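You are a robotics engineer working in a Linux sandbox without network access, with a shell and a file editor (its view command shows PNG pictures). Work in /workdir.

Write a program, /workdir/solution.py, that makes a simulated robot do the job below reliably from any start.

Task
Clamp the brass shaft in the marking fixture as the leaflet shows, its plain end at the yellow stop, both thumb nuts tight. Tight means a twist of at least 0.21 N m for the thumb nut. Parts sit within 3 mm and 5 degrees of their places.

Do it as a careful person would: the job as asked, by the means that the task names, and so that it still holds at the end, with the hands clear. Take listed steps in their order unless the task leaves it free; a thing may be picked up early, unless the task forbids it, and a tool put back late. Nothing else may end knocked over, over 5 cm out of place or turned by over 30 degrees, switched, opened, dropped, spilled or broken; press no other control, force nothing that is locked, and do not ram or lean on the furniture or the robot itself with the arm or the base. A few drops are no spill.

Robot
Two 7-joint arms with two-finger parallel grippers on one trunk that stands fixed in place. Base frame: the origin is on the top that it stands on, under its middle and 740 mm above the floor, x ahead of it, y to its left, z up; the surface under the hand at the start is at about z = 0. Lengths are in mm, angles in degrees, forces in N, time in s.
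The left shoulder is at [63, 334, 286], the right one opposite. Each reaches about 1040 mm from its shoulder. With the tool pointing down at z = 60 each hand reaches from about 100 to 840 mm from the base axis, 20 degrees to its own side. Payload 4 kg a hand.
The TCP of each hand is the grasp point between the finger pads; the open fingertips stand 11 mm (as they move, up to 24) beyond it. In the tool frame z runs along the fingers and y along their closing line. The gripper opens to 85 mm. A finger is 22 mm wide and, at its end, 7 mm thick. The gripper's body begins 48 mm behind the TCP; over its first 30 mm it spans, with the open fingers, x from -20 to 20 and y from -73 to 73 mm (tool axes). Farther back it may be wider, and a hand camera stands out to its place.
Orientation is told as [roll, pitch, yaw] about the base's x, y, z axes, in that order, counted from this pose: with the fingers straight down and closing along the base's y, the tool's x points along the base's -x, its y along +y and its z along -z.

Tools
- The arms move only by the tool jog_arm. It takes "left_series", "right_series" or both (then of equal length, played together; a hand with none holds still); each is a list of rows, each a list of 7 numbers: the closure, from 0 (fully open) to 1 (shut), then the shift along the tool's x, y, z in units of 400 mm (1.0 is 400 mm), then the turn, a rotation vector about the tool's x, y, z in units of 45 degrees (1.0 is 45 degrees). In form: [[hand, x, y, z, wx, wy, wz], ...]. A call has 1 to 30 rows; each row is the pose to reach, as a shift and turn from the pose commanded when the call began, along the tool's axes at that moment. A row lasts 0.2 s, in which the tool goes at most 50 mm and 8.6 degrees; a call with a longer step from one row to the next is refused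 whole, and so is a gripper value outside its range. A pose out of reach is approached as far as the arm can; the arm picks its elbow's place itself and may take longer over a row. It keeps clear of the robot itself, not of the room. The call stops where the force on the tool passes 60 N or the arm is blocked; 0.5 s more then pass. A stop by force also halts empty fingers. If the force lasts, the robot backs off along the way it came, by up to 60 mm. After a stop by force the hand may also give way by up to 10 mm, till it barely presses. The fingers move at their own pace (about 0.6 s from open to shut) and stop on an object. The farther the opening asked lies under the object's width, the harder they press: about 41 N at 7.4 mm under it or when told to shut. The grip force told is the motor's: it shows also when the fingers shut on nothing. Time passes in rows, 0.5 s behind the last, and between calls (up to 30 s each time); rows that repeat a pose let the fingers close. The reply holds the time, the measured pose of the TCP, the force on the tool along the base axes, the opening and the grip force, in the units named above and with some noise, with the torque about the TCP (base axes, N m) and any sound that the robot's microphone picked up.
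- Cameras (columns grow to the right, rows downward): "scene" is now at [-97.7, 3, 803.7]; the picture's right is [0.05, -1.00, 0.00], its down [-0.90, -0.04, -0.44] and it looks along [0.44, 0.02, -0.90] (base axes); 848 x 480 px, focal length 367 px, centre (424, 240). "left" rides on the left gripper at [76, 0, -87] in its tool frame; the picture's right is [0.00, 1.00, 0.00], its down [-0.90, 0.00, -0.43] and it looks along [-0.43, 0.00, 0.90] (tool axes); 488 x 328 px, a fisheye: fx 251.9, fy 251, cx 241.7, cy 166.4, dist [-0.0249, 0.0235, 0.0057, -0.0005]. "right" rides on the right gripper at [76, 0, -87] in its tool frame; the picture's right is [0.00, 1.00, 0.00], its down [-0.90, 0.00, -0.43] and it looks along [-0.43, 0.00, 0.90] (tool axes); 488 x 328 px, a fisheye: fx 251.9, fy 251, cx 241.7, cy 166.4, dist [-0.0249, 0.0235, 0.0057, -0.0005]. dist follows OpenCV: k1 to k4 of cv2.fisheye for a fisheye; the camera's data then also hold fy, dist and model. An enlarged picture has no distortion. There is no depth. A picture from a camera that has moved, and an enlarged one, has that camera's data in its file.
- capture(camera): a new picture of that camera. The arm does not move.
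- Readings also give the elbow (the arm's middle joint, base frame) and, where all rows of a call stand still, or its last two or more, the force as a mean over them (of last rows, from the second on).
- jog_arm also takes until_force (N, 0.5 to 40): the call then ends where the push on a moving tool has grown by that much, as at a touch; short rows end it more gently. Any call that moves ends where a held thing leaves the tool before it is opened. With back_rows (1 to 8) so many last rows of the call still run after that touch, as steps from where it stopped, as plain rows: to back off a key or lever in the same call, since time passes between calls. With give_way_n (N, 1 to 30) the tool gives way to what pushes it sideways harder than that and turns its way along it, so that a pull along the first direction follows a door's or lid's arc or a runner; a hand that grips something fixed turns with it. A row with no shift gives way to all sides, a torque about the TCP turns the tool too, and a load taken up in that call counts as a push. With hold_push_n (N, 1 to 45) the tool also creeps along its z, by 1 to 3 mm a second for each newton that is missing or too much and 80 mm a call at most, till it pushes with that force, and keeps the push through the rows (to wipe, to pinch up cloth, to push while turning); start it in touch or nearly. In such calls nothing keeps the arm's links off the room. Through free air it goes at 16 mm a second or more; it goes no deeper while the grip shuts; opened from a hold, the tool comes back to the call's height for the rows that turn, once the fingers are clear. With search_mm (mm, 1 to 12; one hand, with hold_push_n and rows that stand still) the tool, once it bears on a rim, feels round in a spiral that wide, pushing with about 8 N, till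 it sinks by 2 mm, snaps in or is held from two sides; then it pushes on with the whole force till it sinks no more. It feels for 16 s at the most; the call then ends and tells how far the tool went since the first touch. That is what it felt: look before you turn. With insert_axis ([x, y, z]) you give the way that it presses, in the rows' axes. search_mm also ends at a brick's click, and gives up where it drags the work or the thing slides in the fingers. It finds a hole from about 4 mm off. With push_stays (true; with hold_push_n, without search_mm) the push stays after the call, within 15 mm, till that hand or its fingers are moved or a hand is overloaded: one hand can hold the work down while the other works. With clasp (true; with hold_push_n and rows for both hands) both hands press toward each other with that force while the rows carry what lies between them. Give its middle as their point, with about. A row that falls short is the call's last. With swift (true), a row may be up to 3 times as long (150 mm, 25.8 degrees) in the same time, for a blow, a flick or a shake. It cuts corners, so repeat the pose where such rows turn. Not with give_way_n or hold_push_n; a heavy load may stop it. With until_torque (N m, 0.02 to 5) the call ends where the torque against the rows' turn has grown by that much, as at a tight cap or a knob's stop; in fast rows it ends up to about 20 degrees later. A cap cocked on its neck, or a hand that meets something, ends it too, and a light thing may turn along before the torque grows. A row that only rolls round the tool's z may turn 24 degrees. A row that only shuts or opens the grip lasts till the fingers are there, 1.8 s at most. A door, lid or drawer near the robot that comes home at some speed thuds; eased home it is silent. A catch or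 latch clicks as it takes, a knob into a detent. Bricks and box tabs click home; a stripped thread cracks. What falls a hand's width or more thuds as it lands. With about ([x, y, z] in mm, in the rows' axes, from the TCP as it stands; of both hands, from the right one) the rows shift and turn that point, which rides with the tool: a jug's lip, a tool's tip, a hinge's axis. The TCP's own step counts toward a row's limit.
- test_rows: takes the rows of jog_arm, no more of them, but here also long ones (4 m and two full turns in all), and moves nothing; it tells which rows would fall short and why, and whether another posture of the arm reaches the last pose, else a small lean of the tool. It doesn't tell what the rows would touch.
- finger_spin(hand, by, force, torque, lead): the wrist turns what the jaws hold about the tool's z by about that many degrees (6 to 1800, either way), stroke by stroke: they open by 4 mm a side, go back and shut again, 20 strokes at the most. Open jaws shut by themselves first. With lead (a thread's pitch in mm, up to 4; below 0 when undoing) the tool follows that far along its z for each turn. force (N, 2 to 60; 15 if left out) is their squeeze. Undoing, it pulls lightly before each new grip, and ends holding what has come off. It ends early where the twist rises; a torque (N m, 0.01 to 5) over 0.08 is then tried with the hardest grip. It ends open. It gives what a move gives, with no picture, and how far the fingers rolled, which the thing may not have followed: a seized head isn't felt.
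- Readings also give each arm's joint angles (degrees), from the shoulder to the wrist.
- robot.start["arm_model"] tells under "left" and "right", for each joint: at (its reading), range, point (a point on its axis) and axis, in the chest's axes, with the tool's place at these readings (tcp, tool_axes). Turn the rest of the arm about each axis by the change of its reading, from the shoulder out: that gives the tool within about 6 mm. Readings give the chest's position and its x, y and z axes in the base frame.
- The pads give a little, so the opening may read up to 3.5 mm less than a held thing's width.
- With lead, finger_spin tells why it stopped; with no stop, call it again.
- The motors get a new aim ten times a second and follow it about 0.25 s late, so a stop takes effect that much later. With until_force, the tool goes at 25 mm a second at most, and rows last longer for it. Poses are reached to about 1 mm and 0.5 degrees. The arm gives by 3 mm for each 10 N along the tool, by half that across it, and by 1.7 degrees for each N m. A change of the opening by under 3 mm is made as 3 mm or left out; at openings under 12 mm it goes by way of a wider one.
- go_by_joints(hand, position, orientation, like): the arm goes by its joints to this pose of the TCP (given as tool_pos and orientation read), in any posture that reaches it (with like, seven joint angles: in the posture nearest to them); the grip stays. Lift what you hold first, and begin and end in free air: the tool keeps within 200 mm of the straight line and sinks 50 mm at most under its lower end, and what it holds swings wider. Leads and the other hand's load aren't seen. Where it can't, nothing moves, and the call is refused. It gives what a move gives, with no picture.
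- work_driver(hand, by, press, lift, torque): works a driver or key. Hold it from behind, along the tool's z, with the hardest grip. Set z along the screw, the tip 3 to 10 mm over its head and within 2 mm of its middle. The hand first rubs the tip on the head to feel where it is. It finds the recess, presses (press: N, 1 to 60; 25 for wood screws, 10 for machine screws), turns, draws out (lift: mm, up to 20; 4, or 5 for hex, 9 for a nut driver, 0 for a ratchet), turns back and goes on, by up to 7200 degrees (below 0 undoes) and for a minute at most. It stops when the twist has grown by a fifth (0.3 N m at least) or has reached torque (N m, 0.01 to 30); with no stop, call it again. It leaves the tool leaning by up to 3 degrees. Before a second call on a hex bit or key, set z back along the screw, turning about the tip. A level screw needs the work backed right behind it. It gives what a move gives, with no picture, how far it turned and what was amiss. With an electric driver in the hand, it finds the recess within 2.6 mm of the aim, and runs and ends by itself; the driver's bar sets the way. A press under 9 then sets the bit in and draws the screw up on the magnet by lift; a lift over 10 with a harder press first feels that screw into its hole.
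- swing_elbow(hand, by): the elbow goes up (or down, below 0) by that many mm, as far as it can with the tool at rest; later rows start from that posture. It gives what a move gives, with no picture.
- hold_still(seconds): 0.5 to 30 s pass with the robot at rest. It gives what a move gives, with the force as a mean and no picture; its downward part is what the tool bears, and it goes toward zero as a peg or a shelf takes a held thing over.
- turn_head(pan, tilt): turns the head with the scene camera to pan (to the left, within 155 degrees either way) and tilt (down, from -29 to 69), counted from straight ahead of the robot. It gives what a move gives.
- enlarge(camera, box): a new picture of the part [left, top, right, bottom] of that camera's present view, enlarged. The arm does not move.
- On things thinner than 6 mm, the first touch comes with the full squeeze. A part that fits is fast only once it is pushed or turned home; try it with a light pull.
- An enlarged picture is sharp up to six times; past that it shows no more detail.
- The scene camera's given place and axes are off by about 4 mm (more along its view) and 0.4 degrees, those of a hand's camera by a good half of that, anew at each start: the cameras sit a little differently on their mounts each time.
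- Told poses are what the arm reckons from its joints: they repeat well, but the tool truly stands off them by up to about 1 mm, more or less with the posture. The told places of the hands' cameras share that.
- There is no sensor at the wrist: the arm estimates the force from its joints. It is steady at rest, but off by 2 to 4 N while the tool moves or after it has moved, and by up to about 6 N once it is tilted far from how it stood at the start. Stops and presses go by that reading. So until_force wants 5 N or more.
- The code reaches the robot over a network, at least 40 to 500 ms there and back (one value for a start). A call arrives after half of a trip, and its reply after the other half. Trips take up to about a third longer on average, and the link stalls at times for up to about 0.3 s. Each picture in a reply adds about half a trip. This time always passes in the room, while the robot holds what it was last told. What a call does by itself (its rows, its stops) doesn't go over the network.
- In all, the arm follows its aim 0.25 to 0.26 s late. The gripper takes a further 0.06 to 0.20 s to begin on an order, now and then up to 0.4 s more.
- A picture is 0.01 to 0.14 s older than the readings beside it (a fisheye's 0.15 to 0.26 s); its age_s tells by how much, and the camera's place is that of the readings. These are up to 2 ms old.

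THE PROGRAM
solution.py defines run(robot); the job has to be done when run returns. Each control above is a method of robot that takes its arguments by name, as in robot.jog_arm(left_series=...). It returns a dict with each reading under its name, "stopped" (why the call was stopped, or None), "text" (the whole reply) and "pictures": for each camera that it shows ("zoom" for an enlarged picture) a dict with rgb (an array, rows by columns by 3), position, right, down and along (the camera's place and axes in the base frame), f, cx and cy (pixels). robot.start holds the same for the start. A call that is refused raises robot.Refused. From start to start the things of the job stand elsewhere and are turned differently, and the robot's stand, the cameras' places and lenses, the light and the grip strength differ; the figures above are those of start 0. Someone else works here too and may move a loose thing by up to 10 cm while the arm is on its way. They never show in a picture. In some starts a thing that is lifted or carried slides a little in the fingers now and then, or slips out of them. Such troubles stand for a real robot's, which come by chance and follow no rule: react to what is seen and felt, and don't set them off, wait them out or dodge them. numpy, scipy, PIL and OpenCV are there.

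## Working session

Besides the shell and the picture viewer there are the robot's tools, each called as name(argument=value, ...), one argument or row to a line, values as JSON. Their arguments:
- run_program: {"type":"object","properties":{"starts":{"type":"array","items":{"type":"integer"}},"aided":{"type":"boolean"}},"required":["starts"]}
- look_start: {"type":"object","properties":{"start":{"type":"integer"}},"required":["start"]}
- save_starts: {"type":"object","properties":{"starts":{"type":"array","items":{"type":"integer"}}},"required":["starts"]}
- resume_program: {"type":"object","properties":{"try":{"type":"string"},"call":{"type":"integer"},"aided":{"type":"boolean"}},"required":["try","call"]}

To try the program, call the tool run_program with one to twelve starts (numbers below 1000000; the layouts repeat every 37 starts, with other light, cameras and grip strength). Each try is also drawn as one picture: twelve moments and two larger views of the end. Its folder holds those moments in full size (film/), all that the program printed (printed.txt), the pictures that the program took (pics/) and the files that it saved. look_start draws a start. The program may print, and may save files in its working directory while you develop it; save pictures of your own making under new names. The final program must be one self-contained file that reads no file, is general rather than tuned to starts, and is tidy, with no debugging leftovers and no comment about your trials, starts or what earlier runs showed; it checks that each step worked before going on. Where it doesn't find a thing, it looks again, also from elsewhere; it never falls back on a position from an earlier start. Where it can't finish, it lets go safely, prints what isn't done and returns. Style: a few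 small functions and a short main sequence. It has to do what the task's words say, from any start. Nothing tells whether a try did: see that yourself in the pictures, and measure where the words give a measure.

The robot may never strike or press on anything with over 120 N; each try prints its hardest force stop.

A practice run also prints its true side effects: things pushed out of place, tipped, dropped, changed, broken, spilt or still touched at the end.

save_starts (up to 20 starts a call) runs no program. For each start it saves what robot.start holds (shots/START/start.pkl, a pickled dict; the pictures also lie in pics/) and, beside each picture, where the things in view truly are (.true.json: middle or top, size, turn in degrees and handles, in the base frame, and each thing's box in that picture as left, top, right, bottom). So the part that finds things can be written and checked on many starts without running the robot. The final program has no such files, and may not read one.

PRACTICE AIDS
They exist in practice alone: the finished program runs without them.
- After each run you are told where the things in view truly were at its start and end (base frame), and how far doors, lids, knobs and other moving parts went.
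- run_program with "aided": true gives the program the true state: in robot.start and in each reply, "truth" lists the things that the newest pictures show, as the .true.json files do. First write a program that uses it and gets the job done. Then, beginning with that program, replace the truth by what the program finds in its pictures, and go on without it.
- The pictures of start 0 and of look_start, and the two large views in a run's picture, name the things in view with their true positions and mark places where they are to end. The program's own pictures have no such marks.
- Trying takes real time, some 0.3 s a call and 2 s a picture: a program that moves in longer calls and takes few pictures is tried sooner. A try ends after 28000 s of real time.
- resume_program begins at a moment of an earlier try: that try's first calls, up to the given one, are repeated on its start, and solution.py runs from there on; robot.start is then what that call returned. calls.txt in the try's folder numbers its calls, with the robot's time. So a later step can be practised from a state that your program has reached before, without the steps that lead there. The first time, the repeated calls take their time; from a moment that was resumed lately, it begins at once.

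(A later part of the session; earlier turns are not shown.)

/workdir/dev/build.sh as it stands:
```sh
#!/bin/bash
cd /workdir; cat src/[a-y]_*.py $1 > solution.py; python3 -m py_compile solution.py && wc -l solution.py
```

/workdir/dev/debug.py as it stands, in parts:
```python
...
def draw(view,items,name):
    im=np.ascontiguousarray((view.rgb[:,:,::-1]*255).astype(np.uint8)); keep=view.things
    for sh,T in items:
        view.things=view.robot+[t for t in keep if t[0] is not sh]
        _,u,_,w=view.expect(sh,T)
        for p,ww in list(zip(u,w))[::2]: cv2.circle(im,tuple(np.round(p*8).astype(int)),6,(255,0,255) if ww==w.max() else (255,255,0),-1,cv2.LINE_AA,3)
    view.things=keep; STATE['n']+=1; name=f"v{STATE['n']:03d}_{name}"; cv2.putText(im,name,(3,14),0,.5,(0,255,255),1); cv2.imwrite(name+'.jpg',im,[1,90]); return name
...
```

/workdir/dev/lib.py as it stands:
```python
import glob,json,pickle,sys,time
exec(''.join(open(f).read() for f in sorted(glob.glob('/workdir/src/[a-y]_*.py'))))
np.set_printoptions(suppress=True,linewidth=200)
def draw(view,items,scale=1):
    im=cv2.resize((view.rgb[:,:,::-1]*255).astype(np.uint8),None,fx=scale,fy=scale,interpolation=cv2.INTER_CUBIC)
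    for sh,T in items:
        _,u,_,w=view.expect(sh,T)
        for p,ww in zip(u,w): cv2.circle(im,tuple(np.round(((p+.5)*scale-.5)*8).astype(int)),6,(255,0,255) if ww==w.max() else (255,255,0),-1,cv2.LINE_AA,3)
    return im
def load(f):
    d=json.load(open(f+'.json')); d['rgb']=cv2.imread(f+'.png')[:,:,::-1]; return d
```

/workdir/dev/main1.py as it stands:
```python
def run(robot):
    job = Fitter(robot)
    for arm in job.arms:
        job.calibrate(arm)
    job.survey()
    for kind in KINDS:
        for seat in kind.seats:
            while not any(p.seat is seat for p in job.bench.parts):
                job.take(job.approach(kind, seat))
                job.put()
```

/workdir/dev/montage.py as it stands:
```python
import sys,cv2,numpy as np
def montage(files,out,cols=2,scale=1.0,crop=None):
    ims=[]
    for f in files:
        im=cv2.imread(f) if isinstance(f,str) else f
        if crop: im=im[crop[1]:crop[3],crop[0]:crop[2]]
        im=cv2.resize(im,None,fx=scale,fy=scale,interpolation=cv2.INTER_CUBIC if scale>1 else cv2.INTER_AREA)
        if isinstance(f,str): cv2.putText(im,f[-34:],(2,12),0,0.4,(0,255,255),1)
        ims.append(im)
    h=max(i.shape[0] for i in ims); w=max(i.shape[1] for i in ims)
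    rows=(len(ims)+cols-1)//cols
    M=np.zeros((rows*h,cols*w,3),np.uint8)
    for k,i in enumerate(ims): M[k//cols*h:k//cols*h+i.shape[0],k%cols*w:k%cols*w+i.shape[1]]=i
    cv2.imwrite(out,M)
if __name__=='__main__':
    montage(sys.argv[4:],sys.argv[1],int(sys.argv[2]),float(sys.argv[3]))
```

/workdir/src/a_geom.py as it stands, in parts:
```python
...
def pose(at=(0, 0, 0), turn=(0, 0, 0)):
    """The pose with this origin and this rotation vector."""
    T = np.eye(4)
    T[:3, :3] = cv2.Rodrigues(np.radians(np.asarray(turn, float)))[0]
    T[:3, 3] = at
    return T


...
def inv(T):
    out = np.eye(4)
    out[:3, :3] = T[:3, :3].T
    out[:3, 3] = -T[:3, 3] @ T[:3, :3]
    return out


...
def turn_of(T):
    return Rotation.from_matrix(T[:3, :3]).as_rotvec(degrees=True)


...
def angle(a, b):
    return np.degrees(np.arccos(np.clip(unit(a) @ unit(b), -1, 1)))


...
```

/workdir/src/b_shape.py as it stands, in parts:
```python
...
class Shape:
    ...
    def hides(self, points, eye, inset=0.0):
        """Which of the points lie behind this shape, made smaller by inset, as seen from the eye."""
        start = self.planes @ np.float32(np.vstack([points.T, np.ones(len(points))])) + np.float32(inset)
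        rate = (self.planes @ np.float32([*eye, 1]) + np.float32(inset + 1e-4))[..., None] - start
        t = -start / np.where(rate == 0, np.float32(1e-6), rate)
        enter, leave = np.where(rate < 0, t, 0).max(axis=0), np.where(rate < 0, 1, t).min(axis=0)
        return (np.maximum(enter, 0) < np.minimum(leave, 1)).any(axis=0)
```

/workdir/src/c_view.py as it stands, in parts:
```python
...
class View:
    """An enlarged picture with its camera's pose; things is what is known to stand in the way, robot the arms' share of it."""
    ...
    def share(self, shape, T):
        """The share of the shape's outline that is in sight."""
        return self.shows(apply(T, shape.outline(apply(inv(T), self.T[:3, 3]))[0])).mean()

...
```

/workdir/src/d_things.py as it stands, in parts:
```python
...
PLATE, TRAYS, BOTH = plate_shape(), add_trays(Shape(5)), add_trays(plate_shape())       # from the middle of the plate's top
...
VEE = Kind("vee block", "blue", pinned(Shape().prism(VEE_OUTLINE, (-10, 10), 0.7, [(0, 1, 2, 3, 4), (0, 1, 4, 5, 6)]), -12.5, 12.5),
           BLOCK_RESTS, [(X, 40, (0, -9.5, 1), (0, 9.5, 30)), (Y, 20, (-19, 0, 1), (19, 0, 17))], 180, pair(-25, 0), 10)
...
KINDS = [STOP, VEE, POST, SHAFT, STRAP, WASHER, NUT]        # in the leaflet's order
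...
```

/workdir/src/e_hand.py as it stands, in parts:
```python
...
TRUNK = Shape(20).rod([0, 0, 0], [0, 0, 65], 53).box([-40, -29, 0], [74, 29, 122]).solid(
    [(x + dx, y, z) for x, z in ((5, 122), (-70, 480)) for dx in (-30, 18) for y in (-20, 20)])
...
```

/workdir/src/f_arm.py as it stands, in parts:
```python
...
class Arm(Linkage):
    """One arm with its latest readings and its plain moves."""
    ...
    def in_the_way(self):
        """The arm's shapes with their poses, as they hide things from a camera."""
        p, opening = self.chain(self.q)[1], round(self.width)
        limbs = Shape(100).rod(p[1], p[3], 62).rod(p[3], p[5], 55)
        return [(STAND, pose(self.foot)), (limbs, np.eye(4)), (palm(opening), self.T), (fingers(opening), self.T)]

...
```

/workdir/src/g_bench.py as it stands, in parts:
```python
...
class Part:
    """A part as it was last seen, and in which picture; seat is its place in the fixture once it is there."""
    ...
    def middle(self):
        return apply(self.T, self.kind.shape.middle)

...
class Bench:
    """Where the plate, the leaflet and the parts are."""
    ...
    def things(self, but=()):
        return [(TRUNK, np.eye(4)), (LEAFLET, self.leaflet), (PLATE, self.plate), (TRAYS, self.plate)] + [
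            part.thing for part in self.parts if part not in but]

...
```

View /tmp/m.jpg

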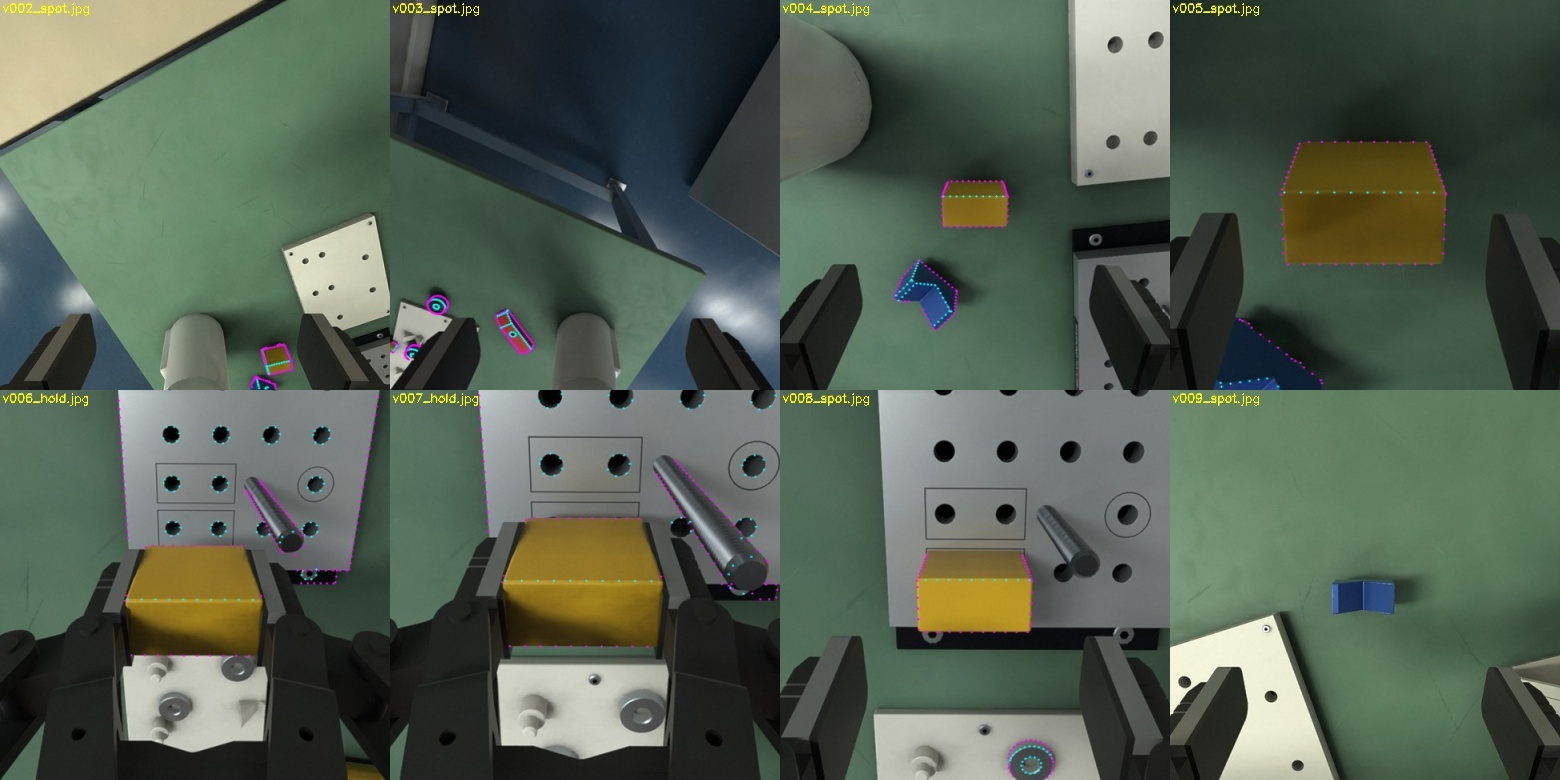

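```bash
cd /workdir/dev && cat > rp.py <<'E'
"""replay helpers for recorded views"""
from lib import *
from montage import montage
def p6(T): return '('+' '.join(f'{v:.1f}' for v in T[:3,3])+' | '+' '.join(f'{v:.1f}' for v in turn_of(T))+')'
def pp(p): return f"{p.kind.name.split()[-1]}({' '.join(f'{v:.1f}' for v in p.middle)} T{angle(p.T[:3,2],Z):.0f} s{p.score:.2f})"
def rundir(r): return glob.glob(f'/workdir/runs/*{r}')[0] if isinstance(r,str) else glob.glob(f'/workdir/runs/{r:03d}_*')[0]
def rec(r,n):
    d=rundir(r); D=pickle.load(open(glob.glob(f'{d}/v{n:03d}_*.pkl')[0],'rb'))
    class R: start=pickle.load(open(d+'/start.pkl','rb'))
    arms=Arm(R,'left'),Arm(R,'right')
    for a,(q,T,w) in zip(arms,D['arms']): a.q,a.T,a.aim,a.width,a.opening=q,T,T,w,round(w)
    V=D['view']; t=V['told']
    v=View(dict(rgb=V['rgb'],f=V['f'],cx=V['centre'][0]+.5,cy=V['centre'][1]+.5,position=t[:3,3],down=t[:3,1],along=t[:3,2]),[(TRUNK,np.eye(4))]+[t for a in arms for t in a.in_the_way()]); v.T=V['T']
    return D,arms,v
class Far:
    T=pose([0,0,2000])
    def grain(s,p): return 1.0
def bench_of(b):
    B=Bench.__new__(Bench); B.plate,B.mat,B.leaflet=b['plate'],b['mat'],b['leaflet']; B.parts=[]
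    for k,T,sc,seat in b['parts']:
        p=Part(KINDS[k],T,sc,Far()); p.seat=None if seat is None else next(s for s in KINDS[k].seats if np.allclose(s,seat)); B.parts.append(p)
    return B
E
./py - <<'E'
from rp import *
D,arms,v=rec(13,9); B=bench_of(D['before']); print(p6(B.leaflet),p6(v.T))
p=[p for p in B.parts if p.middle[1]>400][0]
for t in v.robot+B.things([p]):
    v.things=[t]; s=v.share(p.kind.shape,p.T)
    if s<1: print(s,t[0].size,p6(t[1]))
E
```

```text
(508.8 122.7 0.0 | -0.0 0.0 -3.2) (448.8 451.0 259.8 | 167.7 -25.8 -2.6)
0.0 108.94857517090423 (434.7 402.6 153.8 | -137.2 -100.6 -18.0)
```

```bash
cd /workdir && cat > dev/sub.py <<'E'
def sub(f,a,b):
    f=f if f.startswith('/') else '/workdir/'+f
    s=open(f).read(); assert s.count(a)==1,(f,a,s.count(a)); open(f,'w').write(s.replace(a,b))
E
dev/py - <<'E'
from sub import sub
sub('src/b_shape.py',"np.minimum(leave, 1))","np.minimum(leave, 0.9))")
E
dev/build.sh "dev/main1.py dev/debug.py"
```

```text
1345 solution.py
```

run_program(
  starts=[0,7],
  aided=true,
)

```text
start 0: the program ran to its end; ended at 312 s after 153 calls; force stops 0; side effects: vee block is still touched; picture: runs/014_start0/film.png
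truly, at the start (base frame, mm): end stop middle [171.0, 252.0, 26.0], turned -96.0 degrees; turned brass shaft middle [422.0, -191.0, 13.0], turned -11.0 degrees; vee block middle [440.0, 423.0, 21.0], turned -107.0 degrees; heel post middle [401.0, 84.0, 27.0], turned 159.0 degrees; clamp strap middle [172.0, -291.0, 8.0], turned 52.0 degrees; thick washer middle [308.0, -83.0, 9.0], turned -80.0 degrees; vee block middle [127.0, 182.0, 21.0], turned -139.0 degrees; heel post middle [459.0, 216.0, 27.0], turned 153.0 degrees; clamp strap middle [434.0, 17.0, 8.0], turned -33.0 degrees; thick washer middle [265.0, -119.0, 9.0], turned -88.0 degrees; thumb nut middle [317.0, -190.0, 14.0], turned 104.0 degrees; thumb nut middle [304.0, -300.0, 8.0], turned -134.0 degrees; leaflet middle [601.0, 118.0, 133.0], turned -93.0 degrees
truly, at the end (base frame, mm): end stop middle [280.0, 20.0, 33.0], turned -90.0 degrees; turned brass shaft middle [422.0, -191.0, 13.0], turned -11.0 degrees; vee block middle [280.0, 45.0, 28.0], turned 90.0 degrees; heel post middle [401.0, 84.0, 27.0], turned 159.0 degrees; clamp strap middle [172.0, -291.0, 8.0], turned 52.0 degrees; thick washer middle [308.0, -83.0, 9.0], turned -80.0 degrees; vee block middle [280.0, 145.0, 38.0], turned 90.0 degrees; heel post middle [459.0, 216.0, 27.0], turned 153.0 degrees; clamp strap middle [434.0, 17.0, 8.0], turned -33.0 degrees; thick washer middle [265.0, -119.0, 9.0], turned -88.0 degrees; thumb nut middle [317.0, -190.0, 14.0], turned 104.0 degrees; thumb nut middle [304.0, -300.0, 8.0], turned -134.0 degrees; leaflet middle [601.0, 118.0, 133.0], turned -93.0 degrees
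CRASH 3, in run
    try: _run(Spy(robot))
         ~~~~^^^^^^^^^^^^
  File "solution.py", line 1278, in run
    job.put()
    ~~~~~~~^^
  File "solution.py", line 1247, in put
    raise Trouble(f"the {kind.name} did not go down to its place")
<run_path>.Trouble: the vee block did not go down to its place

start 7: the program ran to its end; ended at 323 s after 144 calls; force stops 0; side effects: vee block is still touched; picture: runs/014_start7/film.png
truly, at the start (base frame, mm): end stop middle [160.0, -227.0, 26.0], turned -73.0 degrees; turned brass shaft middle [359.0, -438.0, 18.0], turned 23.0 degrees; vee block middle [439.0, 8.0, 21.0], turned 160.0 degrees; heel post middle [141.0, 151.0, 27.0], turned -172.0 degrees; clamp strap middle [461.0, -538.0, 8.0], turned -95.0 degrees; thick washer middle [270.0, -371.0, 9.0], turned -86.0 degrees; vee block middle [416.0, -131.0, 21.0], turned -104.0 degrees; heel post middle [203.0, -3.0, 27.0], turned -117.0 degrees; clamp strap middle [395.0, -611.0, 8.0], turned 49.0 degrees; thick washer middle [255.0, -452.0, 13.0], turned -83.0 degrees; thumb nut middle [274.0, -521.0, 14.0], turned -172.0 degrees; thumb nut middle [242.0, -588.0, 8.0], turned -7.0 degrees; leaflet middle [594.0, -215.0, 133.0], turned -93.0 degrees
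truly, at the end (base frame, mm): end stop middle [280.0, -280.0, 33.0], turned -90.0 degrees; turned brass shaft middle [359.0, -438.0, 18.0], turned 23.0 degrees; vee block middle [280.0, -255.0, 28.0], turned 90.0 degrees; heel post middle [141.0, 151.0, 27.0], turned -172.0 degrees; clamp strap middle [461.0, -538.0, 8.0], turned -95.0 degrees; thick washer middle [270.0, -371.0, 9.0], turned -86.0 degrees; vee block middle [289.0, -138.0, 39.0], turned -92.0 degrees; heel post middle [203.0, -3.0, 27.0], turned -117.0 degrees; clamp strap middle [395.0, -611.0, 8.0], turned 49.0 degrees; thick washer middle [255.0, -452.0, 13.0], turned -83.0 degrees; thumb nut middle [274.0, -521.0, 14.0], turned -172.0 degrees; thumb nut middle [242.0, -588.0, 8.0], turned -7.0 degrees; leaflet middle [594.0, -215.0, 133.0], turned -93.0 degrees
CRASH ^^^^^^^^^^^^^^^^^^
  File "solution.py", line 749, in go
    raise Trouble(f"the {self.side} arm did not arrive ({stopped})")
<run_path>.Trouble: the right arm did not arrive (stopped in row 5 (right hand): the arm was blocked (hand on something outside); the commanded pose is now the measured one)
```

```bash
cd /workdir/runs/014_start0 && grep -v '^ ' log.txt | cut -c1-230 | tail -22; cd ../014_start7;  grep -v '^ ' log.txt | cut -c1-230 | tail -32; cd ..; ../dev/py ../dev/montage.py /tmp/m.jpg 4 0.8 $(ls 014_start0/v*.jpg | tail -9 | grep -v -e v009 -e v014) $(ls 014_start7/v*.jpg | tail -1)
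```

```text
[224s c105] took w 40.0
[234s c109] v011_hold slip (-0.6 0.7 -0.3 | 0.1 -3.2 0.2) b0.90 w40.0 plate (-1.6 0.7 -0.0 | -0.0 -0.0 0.2) block(277.4 44.4 72.6 T3 s0.93) seat left w40 c2.8 L18/18
[237s c112] v012_hold slip (0.3 0.5 0.2 | 0.1 1.3 0.4) b0.81 w40.0 plate (-0.2 0.0 0.0 | -0.0 -0.0 0.1) block(277.2 44.1 41.5 T1 s0.93) seat left w40 c2.2 L17/17
[244s c117] jog_arm stopped: stopped in row 6 (left hand): the force on the tool changed by as much as was asked; the commanded pose now lies on the row's line, as far along as the tool got | left joints allow a turn about the too
[244s c117] feel [ -0.  -0. -15.] left 1.0 F [-2.4 -1.5 -1.5]
[249s c121] v013_spot block(278.7 44.3 28.1 T0 s0.92) lack ['washer']
[249s c121] confirm block(278.7 44.3 28.1 T0 s0.92) SEATED (0.1 0.4 0.2 | -0.1 -0.2 0.2)
[249s c121] plan block(127.1 181.4 20.5 T0 s0.96) seat right w20 c2.6 L8/8
[270s c129] v014_spot block(127.8 181.1 19.7 T0 s0.84) lack ['washer']
[270s c129] plan block(127.8 181.1 19.7 T0 s0.84) seat right w20 c2.2 L8/8
[281s c134] v015_spot block(127.8 181.2 19.4 T0 s0.90) lack ['washer']
[281s c134] plan block(127.8 181.2 19.4 T0 s0.90) seat right w20 c2.2 L7/8
[292s c140] feel [ -0.  -0. -45.] left -1.4 F [ 0.7 -0.1  0.5]
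[295s c142] took w 20.0
[302s c145] v016_hold slip (1.8 -0.0 -1.4 | -0.0 1.2 -0.0) b0.62 w20.0 plate (1.6 0.1 -0.2 | -0.0 0.0 -0.1) block(278.5 144.1 73.5 T1 s0.90) seat right w20 c1.3 L6/6
[305s c148] v017_hold slip (0.3 0.0 -0.3 | -0.0 1.7 0.0) b0.32 w20.0 plate (-0.0 -0.1 0.2 | 0.0 0.0 -0.1) block(280.1 143.8 42.0 T2 s0.90) seat right w20 c1.2 L5/5
[312s c153] jog_arm stopped: stopped in row 3 (right hand): the force on the tool changed by as much as was asked; the commanded pose now lies on the row's line, as far along as the tool got | right joints allow a turn about the t
[312s c153] feel [ -0.  -0. -15.] left 14.7 F [ 4.4  1.5 -0.3]
[312s c153] Traceback (most recent call last):
<run_path>.Trouble: the vee block did not go down to its place

[312s c153] end real 399
[187s c71] took w 39.9
[192s c74] v006_hold slip (0.2 -0.1 -0.2 | -0.1 -1.5 0.2) b0.73 w39.9 plate (-0.5 -1.0 1.3 | 0.0 -0.0 0.0) stop(279.6 -280.7 78.7 T2 s0.89) seat left w40 c1.1 L6/6
[195s c77] v007_hold slip (-0.2 0.0 0.8 | -0.1 1.0 0.1) b0.75 w39.9 plate (-0.1 -0.3 -0.0 | -0.0 0.0 0.0) stop(279.7 -281.3 48.0 T1 s0.89) seat left w40 c1.1 L7/7
[203s c82] feel [ -0.  -0. -15.] left -0.1 F [ 0.2 -0.2 -1. ]
[208s c86] v008_spot stop(280.0 -281.3 34.1 T0 s0.84) lack []
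[208s c86] confirm stop(280.0 -281.3 34.1 T0 s0.84) SEATED (0.5 -0.1 -0.4 | 0.0 0.0 0.3)
[208s c86] plan block(439.2 8.8 19.5 T0 s0.80) seat left w40 c7.2 L15/15
[217s c90] v009_spot block(436.4 8.1 17.7 T4 s0.70) lack []
[217s c90] plan block(436.4 8.1 17.7 T4 s0.70) seat left w40 c6.9 L13/15
[228s c95] v010_spot block(438.3 8.8 21.4 T0 s0.88) lack []
[228s c95] plan block(438.3 8.8 21.4 T0 s0.88) seat left w40 c6.9 L15/15
[239s c101] feel [ -0.  -0. -45.] left 0.4 F [ 1.5  0.2 -0.1]
[243s c103] took w 39.9
[249s c106] v011_hold slip (1.5 -0.1 -0.8 | -0.1 -0.1 0.1) b0.88 w39.9 plate (0.0 0.1 0.2 | -0.0 -0.1 0.0) block(279.7 -257.6 75.8 T0 s0.88) seat left w40 c1.2 L15/15
[252s c109] v012_hold slip (-0.4 -0.1 -0.4 | -0.1 0.1 -0.0) b0.88 w39.9 plate (0.1 0.2 0.0 | 0.0 -0.0 -0.0) block(279.7 -255.9 44.3 T0 s0.88) seat left w40 c1.4 L15/15
[259s c113] feel [ -0.  -0. -15.] left 0.9 F [ 1.9 -0.1 -1.7]
[264s c117] v013_spot block(279.5 -256.5 29.8 T0 s0.79) lack []
[264s c117] confirm block(279.5 -256.5 29.8 T0 s0.79) SEATED (0.1 0.6 0.0 | -0.1 -0.2 -0.1)
[264s c117] plan block(417.9 -130.8 18.4 T0 s0.81) seat right w20 c2.5 L0/0
[284s c124] v014_spot block(416.9 -131.4 19.3 T0 s0.87) lack []
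[284s c124] plan block(416.9 -131.4 19.3 T0 s0.87) seat right w20 c2.1 L0/0
[296s c129] v015_spot block(417.1 -131.3 20.3 T0 s0.87) lack []
[296s c129] plan block(417.1 -131.3 20.3 T0 s0.87) seat right w20 c2.1 L0/0
[307s c135] feel [ -0.  -0. -45.] left -0.5 F [1.9 0.  1.5]
[311s c137] took w 20.1
[316s c140] v016_hold slip (-0.4 -0.0 -0.6 | 0.2 0.3 0.0) b0.82 w20.1 plate (1.9 0.3 -0.9 | 0.1 -0.0 -0.1) block(278.9 -155.5 75.0 T1 s0.87) seat right w20 c1.0 L0/0
[320s c143] v017_hold slip (-0.3 -0.1 -0.7 | -0.0 -0.0 -0.1) b0.30 w20.1 plate (-0.1 -0.0 0.0 | 0.0 -0.0 -0.0) block(281.9 -155.4 43.1 T0 s0.87) ASIDE right w20 c1.2 L0/0
[322s c144] jog_arm stopped: stopped in row 5 (right hand): the arm was blocked (hand on something outside); the commanded pose is now the measured one | right joints allow a turn about the tool's z of: [210.0, -300.0] stops so fa
[322s c144] Traceback (most recent call last):
<run_path>.Trouble: the right arm did not arrive (stopped in row 5 (right hand): the arm was blocked (hand on something outside); the commanded pose is now the measured one)

[322s c144] end real 412
```

View /tmp/m.jpg

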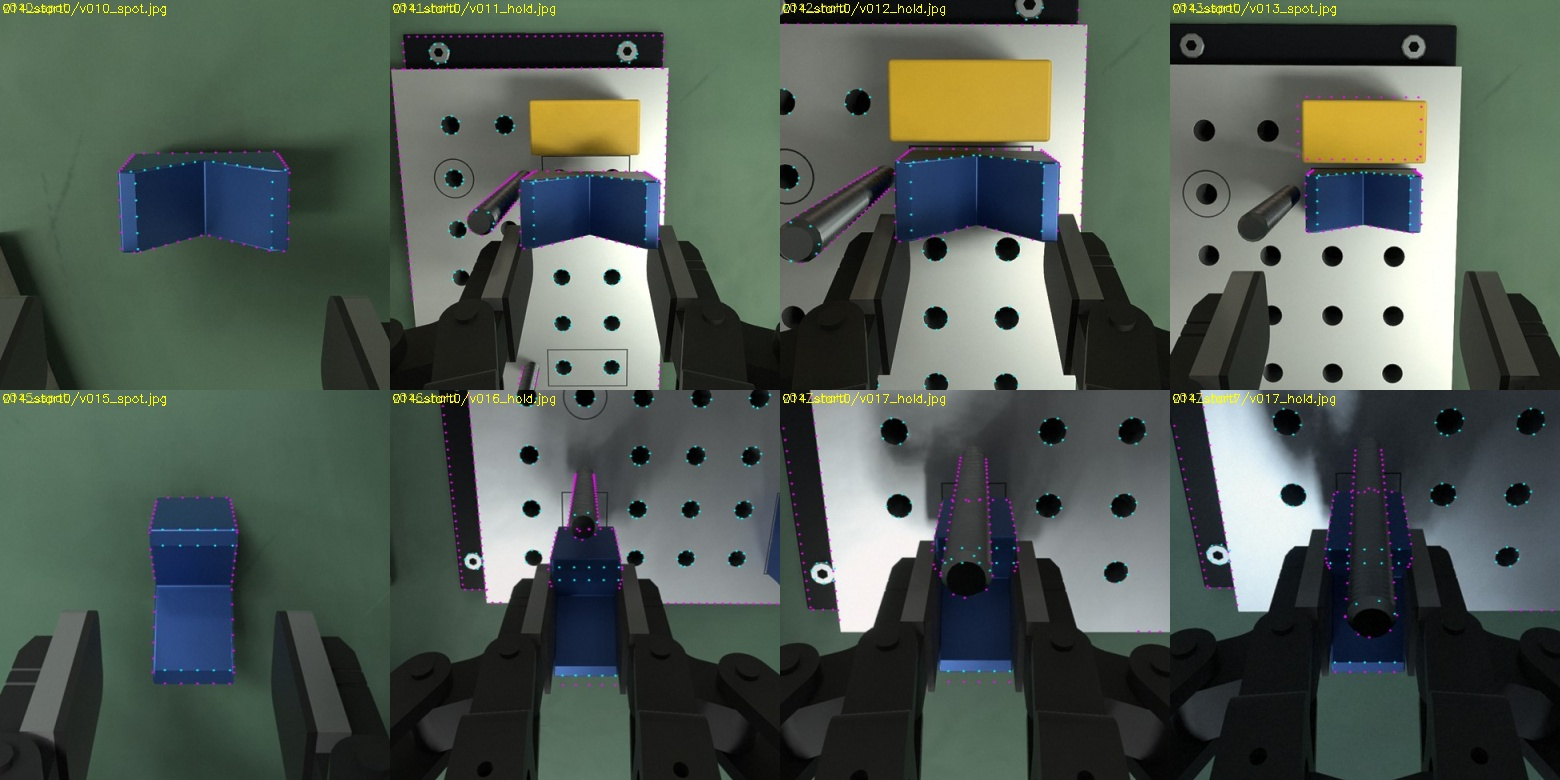

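```bash
cd /workdir/dev && ./py - <<'E'
from rp import *
ims=[]
for r,n in (('014_start0',16),('014_start0',17),('014_start7',16),('014_start7',17)):
    D,arms,v=rec(r,n); a=arms[1]; B=bench_of(D['before'])
    print([ (t['centre'],t['yaw'],t['tilt']) for t in D['truth'] if t['name']=='vee block'],'fit',p6(D['T']@pose(VEE.shape.middle)),'prior',p6(a.T@inv(D['grasp'])@pose(VEE.shape.middle)),'tcp',a.T[:3,3],'in hand',p6(inv(a.T)@D['T']))
    v.things=v.robot+[(PLATE,B.plate)]
    ims.append(draw(v,[(VEE.shape,D['T'])],2)[150:900,280:700])
montage(ims,'/tmp/m.jpg',4)
E
sed -n 146,153p ../runs/014_start0/calls.txt
```

```text
[([280.0, 45.0, 28.0], 90.0, 0), ([278.0, 144.0, 70.0], 90.0, 0)] fit (278.5 144.1 73.5 | -0.3 -1.4 0.2) prior (277.0 144.0 71.9 | -0.3 -0.2 0.2) tcp [274.4 144.1  89.8] in hand (0.8 -0.0 26.9 | 179.7 -0.0 9.9)
[([280.0, 45.0, 28.0], 90.0, 0), ([279.0, 144.0, 38.0], 90.0, 0)] fit (280.1 143.8 42.0 | 0.0 -2.2 -0.4) prior (279.9 143.8 41.7 | 0.1 -0.4 -0.4) tcp [276.  143.8  58. ] in hand (1.4 -0.0 26.6 | 179.8 0.0 7.1)
[([280.0, -255.0, 28.0], 90.0, 0), ([278.0, -155.0, 75.0], -90.0, 1)] fit (278.9 -155.5 75.0 | -1.1 -0.2 179.9) prior (279.3 -155.5 74.4 | -0.6 0.2 179.9) tcp [ 276.2 -155.5   90.2] in hand (2.6 -0.1 25.5 | 0.1 -179.7 -0.4)
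[([280.0, -255.0, 28.0], 90.0, 0), ([281.0, -155.0, 43.0], -90.0, 0)] fit (281.9 -155.4 43.1 | -0.3 -0.0 179.9) prior (282.2 -155.5 42.4 | -0.4 -0.0 179.9) tcp [ 279.7 -155.5   57.6] in hand (2.3 -0.2 24.8 | -0.0 -179.7 -0.3)
146 304.0 s jog_arm
147 305.4 s hold_still
148 305.7 s enlarge
149 307.0 s jog_arm
150 308.0 s jog_arm
151 309.1 s jog_arm
152 310.2 s jog_arm
153 311.7 s jog_arm
```

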